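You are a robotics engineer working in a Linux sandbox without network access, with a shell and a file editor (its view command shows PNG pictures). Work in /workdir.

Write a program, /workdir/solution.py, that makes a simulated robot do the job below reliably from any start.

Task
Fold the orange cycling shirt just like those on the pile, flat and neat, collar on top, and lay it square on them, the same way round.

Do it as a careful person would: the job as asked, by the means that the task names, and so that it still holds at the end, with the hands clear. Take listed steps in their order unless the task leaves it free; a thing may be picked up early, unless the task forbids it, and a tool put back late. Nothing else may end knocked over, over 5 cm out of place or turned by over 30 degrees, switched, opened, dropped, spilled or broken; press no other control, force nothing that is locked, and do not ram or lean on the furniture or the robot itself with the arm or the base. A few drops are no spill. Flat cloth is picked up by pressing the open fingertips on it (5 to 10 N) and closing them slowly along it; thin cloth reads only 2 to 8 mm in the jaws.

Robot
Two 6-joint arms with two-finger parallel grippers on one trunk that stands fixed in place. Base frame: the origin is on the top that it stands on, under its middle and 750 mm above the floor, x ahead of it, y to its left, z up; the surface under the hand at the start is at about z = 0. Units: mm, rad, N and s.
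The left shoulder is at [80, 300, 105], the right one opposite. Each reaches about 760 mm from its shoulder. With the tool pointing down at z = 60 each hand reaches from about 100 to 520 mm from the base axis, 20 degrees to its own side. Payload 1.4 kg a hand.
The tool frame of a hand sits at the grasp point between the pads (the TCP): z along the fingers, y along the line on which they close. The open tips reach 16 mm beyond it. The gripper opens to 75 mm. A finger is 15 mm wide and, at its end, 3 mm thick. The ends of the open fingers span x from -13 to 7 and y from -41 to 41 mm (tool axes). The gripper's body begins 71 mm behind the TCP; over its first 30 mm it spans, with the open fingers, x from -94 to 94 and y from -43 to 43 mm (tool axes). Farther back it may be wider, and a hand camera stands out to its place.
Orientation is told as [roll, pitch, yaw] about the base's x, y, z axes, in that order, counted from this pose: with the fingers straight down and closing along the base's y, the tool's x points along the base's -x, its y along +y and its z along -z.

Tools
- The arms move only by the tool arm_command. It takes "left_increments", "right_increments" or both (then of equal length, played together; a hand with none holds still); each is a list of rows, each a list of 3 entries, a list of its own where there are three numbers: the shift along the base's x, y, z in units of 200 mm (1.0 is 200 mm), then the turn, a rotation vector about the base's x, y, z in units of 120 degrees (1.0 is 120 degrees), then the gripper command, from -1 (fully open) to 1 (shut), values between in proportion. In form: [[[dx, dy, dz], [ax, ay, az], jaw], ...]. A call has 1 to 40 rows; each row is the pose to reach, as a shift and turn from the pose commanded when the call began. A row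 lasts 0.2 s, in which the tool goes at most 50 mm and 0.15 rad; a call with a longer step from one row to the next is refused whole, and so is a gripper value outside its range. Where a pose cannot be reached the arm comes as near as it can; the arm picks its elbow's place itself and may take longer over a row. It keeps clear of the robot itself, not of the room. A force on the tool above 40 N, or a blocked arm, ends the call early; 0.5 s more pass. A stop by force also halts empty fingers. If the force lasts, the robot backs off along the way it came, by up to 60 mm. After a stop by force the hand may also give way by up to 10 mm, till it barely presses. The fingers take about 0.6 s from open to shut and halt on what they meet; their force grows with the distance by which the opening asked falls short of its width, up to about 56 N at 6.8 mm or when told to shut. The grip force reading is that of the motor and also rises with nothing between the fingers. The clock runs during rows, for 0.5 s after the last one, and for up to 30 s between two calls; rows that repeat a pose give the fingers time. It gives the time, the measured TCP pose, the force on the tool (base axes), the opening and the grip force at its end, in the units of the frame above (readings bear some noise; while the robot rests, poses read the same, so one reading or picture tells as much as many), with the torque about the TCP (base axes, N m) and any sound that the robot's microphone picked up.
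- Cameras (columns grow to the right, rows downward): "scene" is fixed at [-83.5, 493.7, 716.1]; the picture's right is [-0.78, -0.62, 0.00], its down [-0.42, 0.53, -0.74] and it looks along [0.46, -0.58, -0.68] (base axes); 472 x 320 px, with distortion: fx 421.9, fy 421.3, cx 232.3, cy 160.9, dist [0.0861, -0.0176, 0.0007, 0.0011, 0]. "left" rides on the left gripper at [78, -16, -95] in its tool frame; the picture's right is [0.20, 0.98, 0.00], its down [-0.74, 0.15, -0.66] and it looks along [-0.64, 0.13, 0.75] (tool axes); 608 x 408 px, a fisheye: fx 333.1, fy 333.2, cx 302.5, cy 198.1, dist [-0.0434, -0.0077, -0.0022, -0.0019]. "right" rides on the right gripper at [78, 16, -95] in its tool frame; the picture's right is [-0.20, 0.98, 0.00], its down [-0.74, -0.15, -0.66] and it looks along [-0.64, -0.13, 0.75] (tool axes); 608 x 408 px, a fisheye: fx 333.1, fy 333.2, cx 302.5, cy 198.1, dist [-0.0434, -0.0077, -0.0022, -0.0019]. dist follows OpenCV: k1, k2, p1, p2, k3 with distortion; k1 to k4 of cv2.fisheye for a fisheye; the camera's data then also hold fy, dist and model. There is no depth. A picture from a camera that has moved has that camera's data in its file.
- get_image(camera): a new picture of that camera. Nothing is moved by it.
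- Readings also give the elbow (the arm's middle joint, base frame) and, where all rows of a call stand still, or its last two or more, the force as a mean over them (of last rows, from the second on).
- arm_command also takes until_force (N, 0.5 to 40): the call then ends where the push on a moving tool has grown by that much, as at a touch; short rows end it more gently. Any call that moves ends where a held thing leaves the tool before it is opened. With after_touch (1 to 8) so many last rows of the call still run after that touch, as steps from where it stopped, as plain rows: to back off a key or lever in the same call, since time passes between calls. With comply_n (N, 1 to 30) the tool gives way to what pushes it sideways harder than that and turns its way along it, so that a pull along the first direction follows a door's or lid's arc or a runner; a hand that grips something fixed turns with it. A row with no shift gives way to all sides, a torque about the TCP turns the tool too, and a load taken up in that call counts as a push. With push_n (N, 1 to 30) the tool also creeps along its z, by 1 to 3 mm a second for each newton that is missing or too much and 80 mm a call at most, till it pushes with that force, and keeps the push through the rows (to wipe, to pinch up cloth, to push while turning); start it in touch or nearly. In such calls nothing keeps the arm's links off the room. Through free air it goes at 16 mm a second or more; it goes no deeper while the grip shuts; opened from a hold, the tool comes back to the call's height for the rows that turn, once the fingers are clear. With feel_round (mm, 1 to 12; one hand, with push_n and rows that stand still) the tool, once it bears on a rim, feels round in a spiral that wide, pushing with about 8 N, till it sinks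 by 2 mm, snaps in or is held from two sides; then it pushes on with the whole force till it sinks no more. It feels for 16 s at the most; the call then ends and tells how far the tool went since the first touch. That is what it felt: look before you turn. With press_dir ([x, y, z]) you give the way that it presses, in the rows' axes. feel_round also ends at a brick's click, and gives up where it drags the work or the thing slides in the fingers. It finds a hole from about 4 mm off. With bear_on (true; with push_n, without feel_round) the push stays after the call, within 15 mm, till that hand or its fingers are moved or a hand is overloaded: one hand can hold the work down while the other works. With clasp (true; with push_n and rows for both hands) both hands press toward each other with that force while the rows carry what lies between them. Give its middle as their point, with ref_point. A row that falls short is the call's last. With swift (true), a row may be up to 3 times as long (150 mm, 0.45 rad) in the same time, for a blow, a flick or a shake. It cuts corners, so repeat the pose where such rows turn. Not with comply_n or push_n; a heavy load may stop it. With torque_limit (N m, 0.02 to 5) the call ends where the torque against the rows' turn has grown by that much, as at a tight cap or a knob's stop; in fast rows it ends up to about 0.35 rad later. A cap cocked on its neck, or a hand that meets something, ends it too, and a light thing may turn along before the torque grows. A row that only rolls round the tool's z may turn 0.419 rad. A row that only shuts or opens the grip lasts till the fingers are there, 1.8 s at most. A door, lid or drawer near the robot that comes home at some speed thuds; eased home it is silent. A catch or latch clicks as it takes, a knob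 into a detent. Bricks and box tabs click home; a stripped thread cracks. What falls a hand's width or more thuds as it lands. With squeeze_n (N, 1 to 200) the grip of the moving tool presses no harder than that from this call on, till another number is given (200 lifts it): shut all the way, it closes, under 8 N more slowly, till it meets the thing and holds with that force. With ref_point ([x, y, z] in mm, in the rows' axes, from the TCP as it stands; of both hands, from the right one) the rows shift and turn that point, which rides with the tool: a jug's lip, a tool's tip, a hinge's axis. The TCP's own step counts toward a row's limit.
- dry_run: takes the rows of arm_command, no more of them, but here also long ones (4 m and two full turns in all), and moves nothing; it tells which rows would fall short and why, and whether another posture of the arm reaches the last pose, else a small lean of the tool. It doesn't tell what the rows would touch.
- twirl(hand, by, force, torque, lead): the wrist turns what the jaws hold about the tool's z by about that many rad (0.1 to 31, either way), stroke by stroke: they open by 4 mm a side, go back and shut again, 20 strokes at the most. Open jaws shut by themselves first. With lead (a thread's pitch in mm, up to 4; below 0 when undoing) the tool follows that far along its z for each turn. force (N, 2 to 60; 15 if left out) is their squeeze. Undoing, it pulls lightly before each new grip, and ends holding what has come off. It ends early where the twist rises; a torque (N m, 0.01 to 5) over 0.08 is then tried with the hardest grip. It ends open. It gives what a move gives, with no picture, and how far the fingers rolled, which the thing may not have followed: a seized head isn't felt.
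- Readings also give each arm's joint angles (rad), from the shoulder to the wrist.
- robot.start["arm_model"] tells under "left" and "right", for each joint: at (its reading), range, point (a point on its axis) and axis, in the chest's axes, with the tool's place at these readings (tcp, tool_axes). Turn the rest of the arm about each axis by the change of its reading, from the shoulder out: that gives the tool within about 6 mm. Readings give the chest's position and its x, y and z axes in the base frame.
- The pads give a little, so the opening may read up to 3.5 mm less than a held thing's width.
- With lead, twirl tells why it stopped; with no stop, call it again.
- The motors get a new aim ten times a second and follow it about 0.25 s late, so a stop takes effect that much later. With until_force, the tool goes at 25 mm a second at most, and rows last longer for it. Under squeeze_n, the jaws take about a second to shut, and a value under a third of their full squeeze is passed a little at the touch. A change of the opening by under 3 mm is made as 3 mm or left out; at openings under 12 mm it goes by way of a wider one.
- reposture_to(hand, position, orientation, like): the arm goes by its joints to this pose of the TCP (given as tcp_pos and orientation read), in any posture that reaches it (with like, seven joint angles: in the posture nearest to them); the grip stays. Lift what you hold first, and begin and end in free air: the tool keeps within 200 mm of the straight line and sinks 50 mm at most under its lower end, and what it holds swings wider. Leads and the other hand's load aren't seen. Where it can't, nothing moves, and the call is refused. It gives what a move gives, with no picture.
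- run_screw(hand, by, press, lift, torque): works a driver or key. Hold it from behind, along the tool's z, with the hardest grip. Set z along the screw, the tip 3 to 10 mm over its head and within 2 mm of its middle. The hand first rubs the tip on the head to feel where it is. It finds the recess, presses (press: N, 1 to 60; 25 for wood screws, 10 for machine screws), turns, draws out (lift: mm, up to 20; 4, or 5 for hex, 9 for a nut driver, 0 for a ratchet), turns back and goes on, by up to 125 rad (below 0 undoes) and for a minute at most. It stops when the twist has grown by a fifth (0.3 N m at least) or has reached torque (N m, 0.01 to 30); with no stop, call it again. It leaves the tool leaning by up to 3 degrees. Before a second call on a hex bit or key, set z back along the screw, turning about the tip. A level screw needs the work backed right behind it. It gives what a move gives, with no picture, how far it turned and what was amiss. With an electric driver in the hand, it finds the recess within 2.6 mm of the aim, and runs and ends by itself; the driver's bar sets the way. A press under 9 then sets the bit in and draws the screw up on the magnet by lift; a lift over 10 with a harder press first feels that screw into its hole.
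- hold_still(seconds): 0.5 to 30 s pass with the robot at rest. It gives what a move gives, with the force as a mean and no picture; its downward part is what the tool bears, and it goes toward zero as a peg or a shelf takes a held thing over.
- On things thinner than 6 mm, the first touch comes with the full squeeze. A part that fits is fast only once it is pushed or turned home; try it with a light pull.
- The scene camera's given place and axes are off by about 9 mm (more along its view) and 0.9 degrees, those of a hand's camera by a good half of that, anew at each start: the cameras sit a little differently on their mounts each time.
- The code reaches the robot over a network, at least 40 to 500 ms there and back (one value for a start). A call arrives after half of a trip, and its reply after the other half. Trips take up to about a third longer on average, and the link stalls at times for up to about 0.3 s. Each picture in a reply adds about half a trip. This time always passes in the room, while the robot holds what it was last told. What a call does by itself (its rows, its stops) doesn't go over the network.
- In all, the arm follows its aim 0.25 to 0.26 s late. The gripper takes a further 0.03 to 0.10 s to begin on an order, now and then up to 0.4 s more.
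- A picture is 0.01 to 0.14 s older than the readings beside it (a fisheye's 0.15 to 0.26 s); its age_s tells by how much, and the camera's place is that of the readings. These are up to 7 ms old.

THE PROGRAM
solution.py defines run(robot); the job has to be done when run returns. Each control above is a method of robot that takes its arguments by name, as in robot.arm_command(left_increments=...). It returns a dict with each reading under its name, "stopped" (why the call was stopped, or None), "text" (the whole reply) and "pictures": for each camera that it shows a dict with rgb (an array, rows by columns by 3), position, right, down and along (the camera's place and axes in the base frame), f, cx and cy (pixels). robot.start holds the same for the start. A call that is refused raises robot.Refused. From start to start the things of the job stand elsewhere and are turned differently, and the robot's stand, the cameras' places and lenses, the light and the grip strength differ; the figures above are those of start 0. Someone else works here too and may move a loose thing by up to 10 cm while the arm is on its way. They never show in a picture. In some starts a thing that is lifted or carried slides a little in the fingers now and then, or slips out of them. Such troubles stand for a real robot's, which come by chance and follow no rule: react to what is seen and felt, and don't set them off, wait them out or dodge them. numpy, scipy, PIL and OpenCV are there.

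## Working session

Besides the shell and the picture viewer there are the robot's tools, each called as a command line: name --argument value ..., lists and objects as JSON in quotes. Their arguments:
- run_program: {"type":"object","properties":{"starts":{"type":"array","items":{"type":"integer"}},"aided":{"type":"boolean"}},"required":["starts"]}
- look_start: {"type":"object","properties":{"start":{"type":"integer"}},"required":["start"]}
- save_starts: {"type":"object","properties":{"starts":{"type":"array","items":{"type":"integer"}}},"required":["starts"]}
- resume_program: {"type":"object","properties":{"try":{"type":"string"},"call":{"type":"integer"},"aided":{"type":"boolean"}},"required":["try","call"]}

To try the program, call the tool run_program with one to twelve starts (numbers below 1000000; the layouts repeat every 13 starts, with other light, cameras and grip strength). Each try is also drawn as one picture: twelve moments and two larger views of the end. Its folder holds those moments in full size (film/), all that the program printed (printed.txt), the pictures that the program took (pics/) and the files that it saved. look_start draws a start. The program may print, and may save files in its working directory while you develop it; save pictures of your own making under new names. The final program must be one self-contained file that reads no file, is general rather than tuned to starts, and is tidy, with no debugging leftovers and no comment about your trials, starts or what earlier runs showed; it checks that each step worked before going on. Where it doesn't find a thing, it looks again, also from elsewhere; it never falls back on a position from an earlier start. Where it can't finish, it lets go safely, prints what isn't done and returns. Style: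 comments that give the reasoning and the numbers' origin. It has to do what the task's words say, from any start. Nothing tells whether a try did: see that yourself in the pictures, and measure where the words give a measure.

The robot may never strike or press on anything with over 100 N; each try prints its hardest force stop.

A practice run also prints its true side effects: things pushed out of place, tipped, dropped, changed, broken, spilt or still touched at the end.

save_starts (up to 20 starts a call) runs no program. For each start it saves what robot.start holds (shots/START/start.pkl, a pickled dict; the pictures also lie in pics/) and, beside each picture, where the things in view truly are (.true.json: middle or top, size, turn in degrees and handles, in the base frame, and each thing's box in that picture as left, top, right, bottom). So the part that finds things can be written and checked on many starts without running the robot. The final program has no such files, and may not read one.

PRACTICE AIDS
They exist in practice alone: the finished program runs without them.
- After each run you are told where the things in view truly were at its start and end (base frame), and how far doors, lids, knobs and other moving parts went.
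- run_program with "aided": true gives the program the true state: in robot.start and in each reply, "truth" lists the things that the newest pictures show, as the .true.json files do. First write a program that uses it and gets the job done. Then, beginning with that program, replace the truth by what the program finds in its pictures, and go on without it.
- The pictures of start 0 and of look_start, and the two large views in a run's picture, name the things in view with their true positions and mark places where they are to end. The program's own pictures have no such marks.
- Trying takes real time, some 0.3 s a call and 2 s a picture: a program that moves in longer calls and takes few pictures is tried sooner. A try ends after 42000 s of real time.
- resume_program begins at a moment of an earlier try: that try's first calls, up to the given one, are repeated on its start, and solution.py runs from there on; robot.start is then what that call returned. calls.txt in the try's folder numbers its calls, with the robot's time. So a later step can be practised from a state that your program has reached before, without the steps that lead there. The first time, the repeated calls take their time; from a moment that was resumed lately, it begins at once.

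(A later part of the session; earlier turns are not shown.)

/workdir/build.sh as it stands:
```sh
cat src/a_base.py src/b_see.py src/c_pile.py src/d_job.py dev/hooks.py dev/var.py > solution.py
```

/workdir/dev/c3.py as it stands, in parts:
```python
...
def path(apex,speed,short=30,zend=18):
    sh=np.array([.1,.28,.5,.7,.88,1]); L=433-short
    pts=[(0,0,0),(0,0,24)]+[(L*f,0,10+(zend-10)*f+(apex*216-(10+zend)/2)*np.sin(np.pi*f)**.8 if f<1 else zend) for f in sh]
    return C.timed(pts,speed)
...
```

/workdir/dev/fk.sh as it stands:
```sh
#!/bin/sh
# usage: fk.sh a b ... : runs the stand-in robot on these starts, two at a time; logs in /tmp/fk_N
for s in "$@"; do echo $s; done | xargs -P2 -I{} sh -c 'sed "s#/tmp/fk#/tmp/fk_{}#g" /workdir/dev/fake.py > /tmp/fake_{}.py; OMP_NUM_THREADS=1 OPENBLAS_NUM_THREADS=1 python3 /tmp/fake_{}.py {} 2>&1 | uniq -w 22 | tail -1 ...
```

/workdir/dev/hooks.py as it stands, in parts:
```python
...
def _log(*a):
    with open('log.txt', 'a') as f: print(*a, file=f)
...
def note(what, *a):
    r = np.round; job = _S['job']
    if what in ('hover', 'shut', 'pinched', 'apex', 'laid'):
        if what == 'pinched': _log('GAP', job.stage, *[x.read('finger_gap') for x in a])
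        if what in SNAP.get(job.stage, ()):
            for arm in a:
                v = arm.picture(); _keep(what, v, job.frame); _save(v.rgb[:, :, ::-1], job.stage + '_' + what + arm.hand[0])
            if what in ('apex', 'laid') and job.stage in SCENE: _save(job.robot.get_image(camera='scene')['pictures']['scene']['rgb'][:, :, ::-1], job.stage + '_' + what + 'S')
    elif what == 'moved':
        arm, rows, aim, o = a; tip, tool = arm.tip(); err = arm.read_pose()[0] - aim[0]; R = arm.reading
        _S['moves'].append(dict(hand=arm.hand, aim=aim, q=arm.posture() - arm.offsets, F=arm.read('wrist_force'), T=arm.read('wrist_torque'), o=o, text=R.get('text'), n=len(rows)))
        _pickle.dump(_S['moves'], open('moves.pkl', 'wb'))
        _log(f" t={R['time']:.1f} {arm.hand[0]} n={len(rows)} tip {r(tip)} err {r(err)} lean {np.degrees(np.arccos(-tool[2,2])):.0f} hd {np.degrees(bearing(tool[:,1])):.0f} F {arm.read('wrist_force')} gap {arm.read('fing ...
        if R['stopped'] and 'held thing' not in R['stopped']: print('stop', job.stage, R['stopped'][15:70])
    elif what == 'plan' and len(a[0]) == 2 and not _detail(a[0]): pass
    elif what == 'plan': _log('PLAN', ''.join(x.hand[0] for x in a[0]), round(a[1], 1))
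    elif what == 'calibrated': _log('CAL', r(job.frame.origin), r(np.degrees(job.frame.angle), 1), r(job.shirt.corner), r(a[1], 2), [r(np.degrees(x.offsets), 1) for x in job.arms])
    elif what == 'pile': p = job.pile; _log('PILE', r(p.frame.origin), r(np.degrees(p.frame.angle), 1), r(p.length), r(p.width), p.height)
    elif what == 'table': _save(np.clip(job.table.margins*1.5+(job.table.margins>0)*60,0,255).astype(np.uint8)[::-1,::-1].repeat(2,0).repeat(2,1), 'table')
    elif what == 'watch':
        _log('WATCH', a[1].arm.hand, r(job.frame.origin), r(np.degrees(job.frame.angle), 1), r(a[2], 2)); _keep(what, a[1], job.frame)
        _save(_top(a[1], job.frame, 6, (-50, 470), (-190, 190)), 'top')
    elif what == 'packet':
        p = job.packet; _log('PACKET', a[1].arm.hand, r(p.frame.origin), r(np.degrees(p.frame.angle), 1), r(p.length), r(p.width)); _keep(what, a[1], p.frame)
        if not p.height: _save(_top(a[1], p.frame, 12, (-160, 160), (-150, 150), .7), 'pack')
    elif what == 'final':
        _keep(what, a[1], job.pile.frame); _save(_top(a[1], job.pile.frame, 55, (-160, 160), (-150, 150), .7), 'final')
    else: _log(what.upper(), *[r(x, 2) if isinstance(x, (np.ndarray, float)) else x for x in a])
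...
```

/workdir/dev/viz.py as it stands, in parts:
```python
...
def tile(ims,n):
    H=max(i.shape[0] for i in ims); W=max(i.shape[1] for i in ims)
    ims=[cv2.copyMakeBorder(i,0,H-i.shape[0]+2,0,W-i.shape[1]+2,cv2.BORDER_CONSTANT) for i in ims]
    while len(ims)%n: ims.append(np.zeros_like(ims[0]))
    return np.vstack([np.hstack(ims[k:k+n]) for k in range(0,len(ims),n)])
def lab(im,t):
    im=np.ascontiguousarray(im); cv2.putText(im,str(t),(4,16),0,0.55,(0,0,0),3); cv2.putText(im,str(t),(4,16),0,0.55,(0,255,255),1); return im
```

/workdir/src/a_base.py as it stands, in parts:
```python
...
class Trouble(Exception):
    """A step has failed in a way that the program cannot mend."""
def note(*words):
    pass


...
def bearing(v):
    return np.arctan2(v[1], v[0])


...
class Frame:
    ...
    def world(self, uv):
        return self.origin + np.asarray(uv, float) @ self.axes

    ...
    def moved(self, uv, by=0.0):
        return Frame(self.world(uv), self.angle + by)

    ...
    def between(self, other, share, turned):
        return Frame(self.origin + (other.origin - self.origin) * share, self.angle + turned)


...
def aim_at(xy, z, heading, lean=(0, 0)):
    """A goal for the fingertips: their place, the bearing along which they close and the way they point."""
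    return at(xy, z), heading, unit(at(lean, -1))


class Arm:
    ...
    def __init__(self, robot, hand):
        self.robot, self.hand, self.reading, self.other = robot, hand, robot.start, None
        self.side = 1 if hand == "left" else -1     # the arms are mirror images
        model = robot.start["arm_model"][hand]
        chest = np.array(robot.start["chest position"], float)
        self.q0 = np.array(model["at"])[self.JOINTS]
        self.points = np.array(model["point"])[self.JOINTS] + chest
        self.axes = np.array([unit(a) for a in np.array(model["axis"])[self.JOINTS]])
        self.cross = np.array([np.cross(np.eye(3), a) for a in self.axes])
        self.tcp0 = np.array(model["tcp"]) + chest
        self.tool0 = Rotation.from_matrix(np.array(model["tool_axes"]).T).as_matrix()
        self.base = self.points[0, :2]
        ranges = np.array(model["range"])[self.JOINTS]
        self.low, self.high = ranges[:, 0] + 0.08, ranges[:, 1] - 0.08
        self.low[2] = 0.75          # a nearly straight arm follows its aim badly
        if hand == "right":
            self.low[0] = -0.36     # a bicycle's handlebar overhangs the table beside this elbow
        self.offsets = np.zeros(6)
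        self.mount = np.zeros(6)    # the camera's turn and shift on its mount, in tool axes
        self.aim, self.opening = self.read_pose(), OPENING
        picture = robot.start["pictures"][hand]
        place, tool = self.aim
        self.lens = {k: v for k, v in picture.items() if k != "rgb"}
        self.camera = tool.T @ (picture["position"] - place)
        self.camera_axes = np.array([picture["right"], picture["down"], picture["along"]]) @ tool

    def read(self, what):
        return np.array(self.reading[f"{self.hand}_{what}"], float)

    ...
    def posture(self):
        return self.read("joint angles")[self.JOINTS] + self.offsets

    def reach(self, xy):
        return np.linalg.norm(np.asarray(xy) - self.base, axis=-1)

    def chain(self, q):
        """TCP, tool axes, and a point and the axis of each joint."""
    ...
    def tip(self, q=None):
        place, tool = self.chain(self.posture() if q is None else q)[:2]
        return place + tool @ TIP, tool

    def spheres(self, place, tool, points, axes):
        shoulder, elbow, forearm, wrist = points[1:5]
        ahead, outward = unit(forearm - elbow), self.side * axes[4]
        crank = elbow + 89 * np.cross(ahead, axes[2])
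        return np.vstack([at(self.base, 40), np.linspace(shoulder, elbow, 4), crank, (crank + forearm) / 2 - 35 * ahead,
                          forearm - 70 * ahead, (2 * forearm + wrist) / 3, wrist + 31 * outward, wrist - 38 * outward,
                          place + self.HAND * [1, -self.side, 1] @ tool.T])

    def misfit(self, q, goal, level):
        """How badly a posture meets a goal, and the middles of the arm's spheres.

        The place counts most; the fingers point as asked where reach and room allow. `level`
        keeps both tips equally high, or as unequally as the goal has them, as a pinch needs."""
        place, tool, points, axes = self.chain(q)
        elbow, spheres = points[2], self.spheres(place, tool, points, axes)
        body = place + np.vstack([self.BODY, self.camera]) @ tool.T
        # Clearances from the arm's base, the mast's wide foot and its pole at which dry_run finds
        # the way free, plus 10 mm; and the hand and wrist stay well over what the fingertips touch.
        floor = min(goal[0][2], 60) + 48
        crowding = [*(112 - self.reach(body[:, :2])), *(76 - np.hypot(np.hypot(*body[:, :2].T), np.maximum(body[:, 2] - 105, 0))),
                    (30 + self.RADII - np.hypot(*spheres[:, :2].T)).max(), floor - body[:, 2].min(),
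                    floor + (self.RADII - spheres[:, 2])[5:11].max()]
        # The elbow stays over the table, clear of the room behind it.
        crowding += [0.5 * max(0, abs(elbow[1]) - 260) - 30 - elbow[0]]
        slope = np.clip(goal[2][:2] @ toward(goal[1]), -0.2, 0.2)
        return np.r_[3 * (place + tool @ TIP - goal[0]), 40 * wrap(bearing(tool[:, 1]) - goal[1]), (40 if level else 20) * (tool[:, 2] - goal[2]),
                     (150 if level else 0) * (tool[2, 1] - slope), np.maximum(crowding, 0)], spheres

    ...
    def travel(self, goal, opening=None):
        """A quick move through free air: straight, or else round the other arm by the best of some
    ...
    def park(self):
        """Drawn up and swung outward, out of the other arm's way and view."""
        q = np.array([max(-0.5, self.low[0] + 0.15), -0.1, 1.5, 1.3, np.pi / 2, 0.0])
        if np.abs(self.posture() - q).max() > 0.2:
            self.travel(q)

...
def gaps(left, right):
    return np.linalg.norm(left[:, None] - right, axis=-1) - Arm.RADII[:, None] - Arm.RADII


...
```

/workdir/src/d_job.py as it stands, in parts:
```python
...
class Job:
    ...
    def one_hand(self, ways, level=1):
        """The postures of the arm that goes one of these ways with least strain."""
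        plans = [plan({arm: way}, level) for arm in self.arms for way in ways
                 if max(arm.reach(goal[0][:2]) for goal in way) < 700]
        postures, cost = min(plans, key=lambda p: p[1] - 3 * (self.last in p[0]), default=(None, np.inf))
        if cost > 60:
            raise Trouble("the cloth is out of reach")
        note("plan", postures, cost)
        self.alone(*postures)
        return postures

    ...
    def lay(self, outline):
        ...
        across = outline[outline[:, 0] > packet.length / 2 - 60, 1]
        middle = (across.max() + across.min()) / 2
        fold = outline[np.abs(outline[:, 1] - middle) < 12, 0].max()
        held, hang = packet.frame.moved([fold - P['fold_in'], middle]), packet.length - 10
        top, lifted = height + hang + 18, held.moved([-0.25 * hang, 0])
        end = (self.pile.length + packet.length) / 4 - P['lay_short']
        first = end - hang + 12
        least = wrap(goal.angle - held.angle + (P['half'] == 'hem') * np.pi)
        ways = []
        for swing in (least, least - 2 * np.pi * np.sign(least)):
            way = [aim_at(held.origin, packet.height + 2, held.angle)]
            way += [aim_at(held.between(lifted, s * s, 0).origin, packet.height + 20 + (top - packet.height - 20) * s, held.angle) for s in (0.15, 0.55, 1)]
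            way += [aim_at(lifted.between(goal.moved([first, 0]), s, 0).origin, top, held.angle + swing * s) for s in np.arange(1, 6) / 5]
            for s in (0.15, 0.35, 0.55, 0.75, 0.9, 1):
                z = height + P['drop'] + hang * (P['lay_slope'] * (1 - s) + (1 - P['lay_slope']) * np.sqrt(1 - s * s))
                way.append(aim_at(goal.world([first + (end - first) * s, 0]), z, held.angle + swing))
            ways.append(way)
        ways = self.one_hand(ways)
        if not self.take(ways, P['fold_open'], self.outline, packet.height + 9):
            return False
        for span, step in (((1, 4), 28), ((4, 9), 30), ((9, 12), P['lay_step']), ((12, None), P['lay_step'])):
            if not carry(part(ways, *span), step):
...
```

```bash
cd /workdir; python3 - <<'E'
s=open('src/a_base.py').read()
s=s.replace("""        self.offsets = np.zeros(6)
""","""        self.offsets = np.zeros(6)
        self.rest = np.array([max(-0.5, self.low[0] + 0.15), -0.1, 1.5, 1.3, np.pi / 2, 0.0])
        self.resting_spheres = self.spheres(*self.chain(self.rest))
""")
s=s.replace("""        q = np.array([max(-0.5, self.low[0] + 0.15), -0.1, 1.5, 1.3, np.pi / 2, 0.0])
        if np.abs(self.posture() - q).max() > 0.2:
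            self.travel(q)""","""        if np.abs(self.posture() - self.rest).max() > 0.2:
            self.travel(self.rest)""")
s=s.replace("""                    floor + (self.RADII - spheres[:, 2])[5:11].max()]""","""                    floor + (self.RADII - spheres[:, 2])[5:11].max(), 32 - gaps(spheres, self.other.resting_spheres).min()]""")
open('src/a_base.py','w').write(s)
s=open('dev/hooks.py').read()
s=s.replace("""    elif what == 'plan': _log('PLAN', ''.join(x.hand[0] for x in a[0]), round(a[1], 1))""","""    elif what == 'plan':
        _log('PLAN', ''.join(x.hand[0] for x in a[0]), round(a[1], 1))
        for arm, way in a[0].items():
            for q in way: tip, T = arm.tip(q); _log('  PLANDETAIL', r(tip), 'reach %.0f lean %.0f hd %.0f' % (arm.reach(tip[:2]), np.degrees(np.arccos(-T[2, 2])), np.degrees(bearing(T[:, 1]))), r(q, 2))""")
open('dev/hooks.py','w').write(s)
s=open('src/d_job.py').read()
s=s.replace("""            way += [aim_at(lifted.between(goal.moved([first, 0]), s, 0).origin, top, held.angle + swing * s) for s in np.arange(1, 6) / 5]
""","""            way += [aim_at(lifted.between(goal.moved([first, 0]), s, 0).origin + [bow * np.sin(np.pi * s), 0], top, held.angle + swing * s) for s in np.arange(1, 6) / 5]
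""")
s=s.replace("""        ways = []
        for swing in (least, least - 2 * np.pi * np.sign(least)):
            way = [aim_at(held.origin, packet.height""","""        bow = max(0, 310 - (lifted.origin[0] + goal.world([first, 0])[0]) / 2)      # keeps the way clear of the shoulders
        ways = []
        for swing in (least, least - 2 * np.pi * np.sign(least)):
            way = [aim_at(held.origin, packet.height""")
s=s.replace("""        if cost > 60:
            raise Trouble("the cloth is out of reach")
        note("plan", postures, cost)""","""        note("plan", postures, cost)
        if cost > 60:
            raise Trouble("the cloth is out of reach")""")
open('src/d_job.py','w').write(s)
E
sh build.sh; sh dev/fk.sh 0 1 2 9 7 10| cut -c1-250; for s in 1 2; do awk '/== lay/{c++} c==1' /tmp/fk_$s/log.txt | grep PLAN; done;  awk '/== fold_sleeve/{c++} c==2' /tmp/fk_0/log.txt | grep PLAN | head -7
```

```text
start 1 sim 146 cpu 10.3 l11.3 r0.0 GOAL [309.96  32.23] -0.78 [324.96  42.23] -0.78 -10.2 r0.0 l4.1 l23.6
start 0 sim 142 cpu 11.4 l1.9 l21.5 GOAL [293.76 -19.81] -7.47 [328.76  -9.81] -7.47 -8.36 l0.0 l7.2 l12.2
start 2 sim 129 cpu 9.5 l11.2 l15.2 l19.3 l12.6
start 9 sim 129 cpu 8.5 l8.9 l0.0 l15.8 l26.9
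start 10 sim 135 cpu 9.7 r0.0 r5.2 r10.0 r10.2
start 7 sim 142 cpu 13.4 l8.8 r15.0 GOAL [288.27  -8.97] -0.6 [333.27  -8.97] -0.6 -7.5 r0.0 r5.8 l19.5
PLAN l 23.6
  PLANDETAIL [347.  42.   2.] reach 386 lean 0 hd -0 [ 0.81  0.61  1.46  1.07  1.57 -0.77]
  PLANDETAIL [348.  42.  58.] reach 387 lean 0 hd -0 [ 0.8   0.57  1.29  1.28  1.57 -0.77]
  PLANDETAIL [363.  42. 160.] reach 398 lean 10 hd -1 [ 0.79  0.47  1.04  1.46  1.59 -0.81]
  PLANDETAIL [401.  42. 275.] reach 428 lean 31 hd -1 [ 0.75  0.38  0.77  1.46  1.62 -0.93]
  PLANDETAIL [369. 129. 275.] reach 354 lean 29 hd 38 [ 0.57  0.15  1.03  1.46  1.6  -0.41]
  PLANDETAIL [332. 215. 275.] reach 285 lean 29 hd 76 [ 0.29 -0.1   1.28  1.46  1.57  0.06]
  PLANDETAIL [285. 302. 275.] reach 225 lean 32 hd 115 [-0.12 -0.37  1.49  1.46  1.52  0.39]
  PLANDETAIL [231. 390. 274.] reach 193 lean 35 hd 152 [-0.64 -0.53  1.6   1.46  1.52  0.54]
  PLANDETAIL [167. 476. 275.] reach 206 lean 34 hd -168 [-1.15 -0.49  1.58  1.46  1.57  0.71]
  PLANDETAIL [196. 481. 251.] reach 227 lean 27 hd -169 [-1.09 -0.36  1.58  1.46  1.52  0.74]
  PLANDETAIL [236. 489. 224.] reach 258 lean 19 hd -169 [-0.98 -0.18  1.54  1.46  1.51  0.82]
  PLANDETAIL [276. 497. 192.] reach 292 lean 11 hd -169 [-0.87  0.02  1.47  1.46  1.55  0.91]
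  PLANDETAIL [316. 505. 152.] reach 327 lean 4 hd -169 [-0.78  0.24  1.38  1.46  1.56  0.98]
  PLANDETAIL [345. 511. 112.] reach 355 lean nan hd -169 [-0.74  0.4   1.34  1.41  1.57  1.03]
  PLANDETAIL [365. 515.  54.] reach 373 lean 0 hd -169 [-0.71  0.48  1.45  1.21  1.57  1.06]
PLAN l 12.6
  PLANDETAIL [274.   0.   2.] reach 368 lean 0 hd -1 [ 1.01  0.56  1.54  1.05  1.57 -0.58]
  PLANDETAIL [272.   0.  58.] reach 368 lean 0 hd -1 [ 1.01  0.51  1.38  1.25  1.57 -0.57]
  PLANDETAIL [257.   0. 160.] reach 359 lean 8 hd -1 [ 1.05  0.36  1.18  1.46  1.58 -0.54]
  PLANDETAIL [220.   1. 275.] reach 339 lean 29 hd -1 [ 1.16  0.08  1.1   1.46  1.61 -0.5 ]
  PLANDETAIL [273.  84. 275.] reach 303 lean 29 hd 41 [ 0.8  -0.03  1.21  1.46  1.58 -0.06]
  PLANDETAIL [306. 167. 275.] reach 279 lean 29 hd 84 [ 0.42 -0.14  1.31  1.46  1.54  0.37]
  PLANDETAIL [305. 251. 275.] reach 250 lean 30 hd 126 [ 0.04 -0.29  1.45  1.46  1.51  0.77]
  PLANDETAIL [271. 334. 275.] reach 214 lean 34 hd 168 [-0.5  -0.49  1.62  1.46  1.35  0.97]
  PLANDETAIL [217. 417. 275.] reach 196 lean 35 hd -150 [-0.92 -0.61  1.69  1.46  1.49  1.25]
  PLANDETAIL [243. 433. 241.] reach 226 lean 25 hd -149 [-0.85 -0.42  1.69  1.46  1.51  1.29]
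  PLANDETAIL [278. 454. 203.] reach 267 lean 13 hd -149 [-0.79 -0.16  1.62  1.46  1.53  1.33]
  PLANDETAIL [312. 475. 163.] reach 307 lean 5 hd -149 [-0.74  0.1   1.51  1.46  1.56  1.37]
  PLANDETAIL [347. 496. 121.] reach 348 lean nan hd -149 [-0.71  0.31  1.41  1.41  1.57  1.4 ]
  PLANDETAIL [373. 512.  86.] reach 378 lean nan hd -149 [-0.7   0.43  1.39  1.32  1.57  1.41]
  PLANDETAIL [391. 522.  54.] reach 399 lean 0 hd -149 [-0.69  0.52  1.38  1.24  1.57  1.42]
PLAN l 21.5
  PLANDETAIL [ 180. -222.    2.] reach 536 lean 17 hd 124 [1.17 1.05 0.75 1.26 1.28 1.77]
  PLANDETAIL [ 188. -189.   40.] reach 505 lean 8 hd 105 [1.2  0.93 0.76 1.35 1.47 1.45]
  PLANDETAIL [ 198. -131.   65.] reach 453 lean 1 hd 91 [1.18 0.82 0.85 1.46 1.57 1.19]
  PLANDETAIL [199. -73.  63.] reach 399 lean 0 hd 76 [1.13 0.61 1.21 1.32 1.57 0.9 ]
  PLANDETAIL [194. -19.  38.] reach 346 lean 0 hd 63 [1.1  0.43 1.58 1.13 1.57 0.64]
  PLANDETAIL [189.  10.  14.] reach 318 lean 0 hd 56 [1.09 0.37 1.77 1.   1.57 0.5 ]
```

run_program --starts '[0,1,2,3,7,8,9,4,5,6,10,12]' --aided true

```text
start 0: the program ran to its end; ended at 160 s after 101 calls; force stops 0; side effects: none; picture: runs/015_start0/film.png
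truly, at the start (base frame, mm): orange cycling shirt middle [280.0, -11.0, 2.0], its own corners (two of the hem, then the upper outer ends) [[526.0, 133.0, 2.0], [495.0, -199.0, 2.0], [143.0, -252.0, 3.0], [189.0, 251.0, 3.0]], the middle of its top edge [78.0, 8.0, 2.0], 100% lying open; folded blue shirt middle [341.0, 448.0, 31.0], turned 63.0 degrees; folded yellow shirt middle [337.0, 455.0, 10.0], turned 60.0 degrees
truly, at the end (base frame, mm): orange cycling shirt middle [345.0, 452.0, 62.0], its own corners (two of the hem, then the upper outer ends) [[277.0, 439.0, 43.0], [272.0, 522.0, 51.0], [318.0, 446.0, 54.0], [328.0, 511.0, 78.0]], the middle of its top edge [269.0, 525.0, 68.0], 23% lying open; folded blue shirt middle [341.0, 448.0, 31.0], turned 63.0 degrees; folded yellow shirt middle [337.0, 455.0, 10.0], turned 60.0 degrees

start 1: the program ran to its end; ended at 144 s after 82 calls; force stops 0; side effects: none; picture: runs/015_start1/film.png
truly, at the start (base frame, mm): orange cycling shirt middle [297.0, 34.0, 2.0], its own corners (two of the hem, then the upper outer ends) [[529.0, 200.0, 2.0], [528.0, -133.0, 2.0], [182.0, -218.0, 3.0], [183.0, 287.0, 3.0]], the middle of its top edge [94.0, 34.0, 2.0], 100% lying open; folded blue shirt middle [287.0, 499.0, 31.0], turned 101.0 degrees; folded yellow shirt middle [273.0, 498.0, 10.0], turned 99.0 degrees
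truly, at the end (base frame, mm): orange cycling shirt middle [288.0, 485.0, 62.0], its own corners (two of the hem, then the upper outer ends) [[179.0, 428.0, 37.0], [276.0, 434.0, 43.0], [295.0, 439.0, 55.0], [253.0, 553.0, 51.0]], the middle of its top edge [199.0, 469.0, 51.0], 21% lying open; folded blue shirt middle [287.0, 499.0, 31.0], turned 101.0 degrees; folded yellow shirt middle [273.0, 498.0, 10.0], turned 99.0 degrees
truly, parts that move: olive e-bike rear brake lever turns from 0 (shut) to 24 (open) degrees: -0 at the start, -0 to -0 on the way, -0 at the end

start 2: the program ran to its end; ended at 166 s after 84 calls; force stops 0; side effects: none; picture: runs/015_start2/film.png
truly, at the start (base frame, mm): orange cycling shirt middle [274.0, -3.0, 2.0], its own corners (two of the hem, then the upper outer ends) [[509.0, 159.0, 2.0], [502.0, -174.0, 2.0], [154.0, -253.0, 3.0], [164.0, 252.0, 3.0]], the middle of its top edge [71.0, 1.0, 2.0], 100% lying open; folded blue shirt middle [323.0, 481.0, 31.0], turned 121.0 degrees; folded yellow shirt middle [310.0, 486.0, 10.0], turned 118.0 degrees
truly, at the end (base frame, mm): orange cycling shirt middle [298.0, 460.0, 61.0], its own corners (two of the hem, then the upper outer ends) [[249.0, 406.0, 43.0], [274.0, 493.0, 43.0], [268.0, 386.0, 51.0], [203.0, 450.0, 41.0]], the middle of its top edge [204.0, 430.0, 25.0], 23% lying open; folded blue shirt middle [323.0, 481.0, 31.0], turned 121.0 degrees; folded yellow shirt middle [310.0, 486.0, 10.0], turned 118.0 degrees

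start 3: the program ran to its end; ended at 219 s after 126 calls; force stops 0; side effects: none; picture: runs/015_start3/film.png
truly, at the start (base frame, mm): orange cycling shirt middle [297.0, 11.0, 2.0], its own corners (two of the hem, then the upper outer ends) [[521.0, 187.0, 2.0], [535.0, -146.0, 2.0], [193.0, -246.0, 3.0], [172.0, 258.0, 3.0]], the middle of its top edge [94.0, 2.0, 2.0], 100% lying open; folded blue shirt middle [295.0, 458.0, 31.0], turned 63.0 degrees; folded yellow shirt middle [292.0, 465.0, 10.0], turned 60.0 degrees
truly, at the end (base frame, mm): orange cycling shirt middle [259.0, 372.0, 34.0], its own corners (two of the hem, then the upper outer ends) [[130.0, 267.0, 7.0], [126.0, 358.0, 19.0], [282.0, 443.0, 42.0], [255.0, 365.0, 21.0]], the middle of its top edge [228.0, 473.0, 61.0], 34% lying open; folded blue shirt middle [295.0, 469.0, 31.0], turned 65.0 degrees; folded yellow shirt middle [297.0, 482.0, 10.0], turned 62.0 degrees
truly, parts that move: olive e-bike rear brake lever turns from 0 (shut) to 24 (open) degrees: -0 at the start, -0 to -0 on the way, -0 at the end

start 7: the program ran to its end; ended at 151 s after 101 calls; force stops 0; side effects: none; picture: runs/015_start7/film.png
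truly, at the start (base frame, mm): orange cycling shirt middle [278.0, -9.0, 2.0], its own corners (two of the hem, then the upper outer ends) [[511.0, 155.0, 2.0], [508.0, -178.0, 2.0], [160.0, -260.0, 3.0], [167.0, 244.0, 3.0]], the middle of its top edge [75.0, -7.0, 2.0], 100% lying open; folded blue shirt middle [282.0, 479.0, 31.0], turned 66.0 degrees; folded yellow shirt middle [277.0, 485.0, 10.0], turned 64.0 degrees
truly, at the end (base frame, mm): orange cycling shirt middle [305.0, 485.0, 61.0], its own corners (two of the hem, then the upper outer ends) [[205.0, 565.0, 45.0], [236.0, 549.0, 47.0], [287.0, 451.0, 50.0], [317.0, 544.0, 69.0]], the middle of its top edge [240.0, 545.0, 68.0], 22% lying open; folded blue shirt middle [282.0, 479.0, 31.0], turned 66.0 degrees; folded yellow shirt middle [277.0, 485.0, 10.0], turned 64.0 degrees

start 8: the program ran to its end; ended at 161 s after 104 calls; force stops 0; side effects: none; picture: runs/015_start8/film.png
truly, at the start (base frame, mm): orange cycling shirt middle [284.0, -15.0, 2.0], its own corners (two of the hem, then the upper outer ends) [[499.0, 173.0, 2.0], [530.0, -159.0, 2.0], [193.0, -277.0, 3.0], [146.0, 226.0, 3.0]], the middle of its top edge [82.0, -34.0, 2.0], 100% lying open; folded blue shirt middle [338.0, 400.0, 31.0], turned 86.0 degrees; folded yellow shirt middle [328.0, 412.0, 10.0], turned 83.0 degrees
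truly, at the end (base frame, mm): orange cycling shirt middle [349.0, 334.0, 44.0], its own corners (two of the hem, then the upper outer ends) [[319.0, 192.0, 7.0], [254.0, 240.0, 13.0], [333.0, 332.0, 56.0], [301.0, 371.0, 63.0]], the middle of its top edge [275.0, 346.0, 43.0], 32% lying open; folded blue shirt middle [338.0, 400.0, 31.0], turned 86.0 degrees; folded yellow shirt middle [328.0, 412.0, 10.0], turned 83.0 degrees

start 9: the program ran to its end; ended at 131 s after 82 calls; force stops 0; side effects: none; picture: runs/015_start9/film.png
truly, at the start (base frame, mm): orange cycling shirt middle [288.0, 51.0, 2.0], its own corners (two of the hem, then the upper outer ends) [[530.0, 202.0, 2.0], [508.0, -130.0, 2.0], [156.0, -193.0, 3.0], [190.0, 311.0, 3.0]], the middle of its top edge [86.0, 65.0, 2.0], 100% lying open; folded blue shirt middle [333.0, 397.0, 31.0], turned 85.0 degrees; folded yellow shirt middle [323.0, 410.0, 10.0], turned 83.0 degrees
truly, at the end (base frame, mm): orange cycling shirt middle [328.0, 405.0, 61.0], its own corners (two of the hem, then the upper outer ends) [[260.0, 358.0, 48.0], [317.0, 433.0, 43.0], [272.0, 361.0, 56.0], [281.0, 466.0, 65.0]], the middle of its top edge [219.0, 450.0, 35.0], 25% lying open; folded blue shirt middle [333.0, 397.0, 31.0], turned 85.0 degrees; folded yellow shirt middle [323.0, 410.0, 10.0], turned 83.0 degrees

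start 4: the program ran to its end; ended at 186 s after 103 calls; force stops 0; side effects: none; picture: runs/015_start4/film.png
truly, at the start (base frame, mm): orange cycling shirt middle [429.0, -236.0, 2.0], its own corners (two of the hem, then the upper outer ends) [[448.0, 49.0, 2.0], [705.0, -163.0, 2.0], [552.0, -485.0, 3.0], [162.0, -165.0, 3.0]], the middle of its top edge [301.0, -393.0, 2.0], 100% lying open; folded blue shirt middle [285.0, 125.0, 31.0], turned 130.0 degrees; folded yellow shirt middle [269.0, 127.0, 10.0], turned 128.0 degrees
truly, at the end (base frame, mm): orange cycling shirt middle [288.0, 123.0, 61.0], its own corners (two of the hem, then the upper outer ends) [[242.0, 75.0, 73.0], [206.0, 44.0, 54.0], [314.0, 113.0, 51.0], [231.0, 119.0, 71.0]], the middle of its top edge [230.0, 42.0, 53.0], 22% lying open; olive e-bike rear brake lever middle [9.0, -475.0, 332.0], turned to -0.0 degrees (shut 0.0, open 24.0); folded blue shirt middle [285.0, 125.0, 31.0], turned 130.0 degrees; folded yellow shirt middle [269.0, 127.0, 10.0], turned 128.0 degrees
truly, parts that move: olive e-bike rear brake lever turns from 0 (shut) to 24 (open) degrees: -0 at the start, -0 to -0 on the way, -0 at the end

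start 5: the program ran to its end; ended at 164 s after 91 calls; force stops 0; side effects: none; picture: runs/015_start5/film.png
truly, at the start (base frame, mm): orange cycling shirt middle [410.0, -261.0, 2.0], its own corners (two of the hem, then the upper outer ends) [[453.0, 22.0, 2.0], [691.0, -211.0, 2.0], [510.0, -519.0, 3.0], [149.0, -166.0, 3.0]], the middle of its top edge [268.0, -405.0, 2.0], 100% lying open; folded blue shirt middle [271.0, 107.0, 31.0], turned 139.0 degrees; folded yellow shirt middle [258.0, 101.0, 10.0], turned 136.0 degrees
truly, at the end (base frame, mm): orange cycling shirt middle [244.0, 77.0, 64.0], its own corners (two of the hem, then the upper outer ends) [[222.0, -50.0, 39.0], [188.0, 12.0, 19.0], [235.0, 17.0, 70.0], [175.0, 83.0, 49.0]], the middle of its top edge [188.0, 19.0, 60.0], 21% lying open; folded blue shirt middle [271.0, 107.0, 31.0], turned 139.0 degrees
truly, parts that move: olive e-bike rear brake lever turns from 0 (shut) to 24 (open) degrees: -0 at the start, -0 to -0 on the way, -0 at the end

start 6: the program ran to its end; ended at 196 s after 105 calls; force stops 0; side effects: none; picture: runs/015_start6/film.png
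truly, at the start (base frame, mm): orange cycling shirt middle [468.0, -263.0, 2.0], its own corners (two of the hem, then the upper outer ends) [[584.0, -2.0, 2.0], [752.0, -290.0, 2.0], [497.0, -537.0, 2.0], [241.0, -103.0, 3.0]], the middle of its top edge [293.0, -365.0, 2.0], 100% lying open; folded blue shirt middle [270.0, 106.0, 31.0], turned 137.0 degrees; folded yellow shirt middle [257.0, 103.0, 10.0], turned 135.0 degrees
truly, at the end (base frame, mm): orange cycling shirt middle [291.0, 87.0, 50.0], its own corners (two of the hem, then the upper outer ends) [[240.0, -20.0, 37.0], [183.0, 38.0, 63.0], [319.0, 54.0, 37.0], [233.0, 103.0, 63.0]], the middle of its top edge [243.0, 21.0, 54.0], 24% lying open; olive e-bike rear brake lever middle [9.0, -475.0, 332.0], turned to -0.0 degrees (shut 0.0, open 24.0); folded blue shirt middle [247.0, 128.0, 31.0], turned 136.0 degrees
truly, parts that move: olive e-bike rear brake lever turns from 0 (shut) to 24 (open) degrees: -0 at the start, -0 to -0 on the way, -0 at the end

start 10: the program ran to its end; ended at 166 s after 99 calls; force stops 0; side effects: none; picture: runs/015_start10/film.png
truly, at the start (base frame, mm): orange cycling shirt middle [448.0, -278.0, 2.0], its own corners (two of the hem, then the upper outer ends) [[526.0, -3.0, 2.0], [733.0, -264.0, 2.0], [516.0, -546.0, 3.0], [202.0, -151.0, 3.0]], the middle of its top edge [290.0, -404.0, 2.0], 100% lying open; folded blue shirt middle [266.0, 142.0, 31.0], turned 139.0 degrees; folded yellow shirt middle [253.0, 136.0, 10.0], turned 136.0 degrees
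truly, at the end (base frame, mm): orange cycling shirt middle [268.0, 85.0, 62.0], its own corners (two of the hem, then the upper outer ends) [[313.0, -21.0, 3.0], [264.0, -13.0, 2.0], [145.0, 70.0, 12.0], [262.0, -2.0, 58.0]], the middle of its top edge [205.0, 53.0, 74.0], 24% lying open; olive e-bike rear brake lever middle [9.0, -475.0, 332.0], turned to -0.0 degrees (shut 0.0, open 24.0); folded blue shirt middle [266.0, 142.0, 31.0], turned 139.0 degrees; folded yellow shirt middle [253.0, 136.0, 10.0], turned 136.0 degrees
truly, parts that move: olive e-bike rear brake lever turns from 0 (shut) to 24 (open) degrees: -0 at the start, -0 to -0 on the way, -0 at the end

start 12: the program ran to its end; ended at 192 s after 103 calls; force stops 0; side effects: none; picture: runs/015_start12/film.png
truly, at the start (base frame, mm): orange cycling shirt middle [420.0, -245.0, 2.0], its own corners (two of the hem, then the upper outer ends) [[440.0, 39.0, 2.0], [696.0, -173.0, 2.0], [542.0, -494.0, 3.0], [153.0, -173.0, 3.0]], the middle of its top edge [291.0, -401.0, 2.0], 100% lying open; folded blue shirt middle [284.0, 119.0, 31.0], turned 134.0 degrees; folded yellow shirt middle [270.0, 119.0, 10.0], turned 132.0 degrees
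truly, at the end (base frame, mm): orange cycling shirt middle [286.0, 126.0, 60.0], its own corners (two of the hem, then the upper outer ends) [[220.0, 21.0, 50.0], [225.0, 25.0, 47.0], [309.0, 119.0, 51.0], [234.0, 142.0, 63.0]], the middle of its top edge [251.0, 46.0, 74.0], 21% lying open; olive e-bike rear brake lever middle [9.0, -475.0, 332.0], turned to -0.0 degrees (shut 0.0, open 24.0); folded blue shirt middle [284.0, 119.0, 31.0], turned 134.0 degrees; folded yellow shirt middle [270.0, 119.0, 10.0], turned 132.0 degrees
truly, parts that move: olive e-bike rear brake lever turns from 0 (shut) to 24 (open) degrees: -0 at the start, -0 to -0 on the way, -0 at the end
```

```bash
cd /workdir; python3 - <<'E'
exec(open('/workdir/dev/viz.py').read())
ims=[]
for s in [0,1,2,3,7,8,9,4,5,6,10,12]:
    d=f'/workdir/runs/015_start{s}'
    fi=sorted(glob.glob(d+'/v*final.jpg')); pk=sorted(glob.glob(d+'/v*pack.jpg'))
    if fi and pk: ims+=[lab(cv2.resize(cv2.imread(f),None,fx=.55,fy=.55,interpolation=cv2.INTER_AREA),str(s)+' '+os.path.basename(f)[4:-4]) for f in (pk[0],fi[0])]
m=tile(ims,6); cv2.imwrite('dev/m.png',m); print(m.shape)
E
for s in 0 1 2 3 7 8 9 4 5 6 10 12; do echo "$s: $(grep -E '^(VARIANT)' runs/015_start$s/log.txt | cut -c9-150 | tr -d "' ") $(grep -E '^(GAP|FAILED)' runs/015_start$s/log.txt | sed 's/fold_in_half/H/;s/fold_sleeve/S/;s/GAP //' | tr '\n' ';' | cut -c1-300)"; done
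```

```text
(1016, 1428, 3)
0: {} S 3.2;S 2.8;H 1.6;FAILED lay;lay 4.3;
1: {half_apex:0.55,fold_open:30,fold_in:18,lay_slope:0.5} S 2.8;S 3.1;H 1.7;lay 3.1;
2: {half:hem} S 2.8;S 3.6;H 3.2;lay 3.6;
3: {how:side,half_apex:0.9,half_step:45} S 3.6;S 3.6;H 1.8;FAILED drag_on;drag_on 2.7;
7: {half_in:10,fold_open:56,fold_in:10,lay_step:35,sleeve_iron:0} S 2.9;S 3.0;H 1.8;FAILED lay;lay 7.5;
8: {how:side,drag_z:150,side_open:56,half_short:15} S 3.0;S 3.1;H 1.4;drag_on 3.7;
9: {half:hem,half_apex:0.55,lay_slope:0.5,fold_open:36,fold_in:4} S 2.7;S 2.7;H 3.1;lay 3.2;
4: {half_short:15} S 2.7;S 3.1;H 0.0;FAILED H;H 2.0;FAILED lay;lay 5.5;
5: {half_apex:0.9,lay_slope:1,drop:20,lay_iron:30,sleeve_iron:0} S 2.9;S 2.9;H 1.8;FAILED lay;lay 2.2;
6: {how:side,drag_z:80,side_open:56,side_in:2,half_z:26} S 2.9;S 2.9;H 1.8;drag_on 2.2;
10: {half_apex:0.9,half_step:45,fold_open:36,fold_in:4,lay_slope:0.3} S 3.3;S 2.9;H 1.6;FAILED lay;lay 2.1;
12: {half_open:22,half_in:13,half_iron:70,half_z:16,fold_open:44,fold_in:24,half_short:5} S 2.8;S 3.1;H 0.0;FAILED H;H 1.0;FAILED lay;lay 5.6;
```

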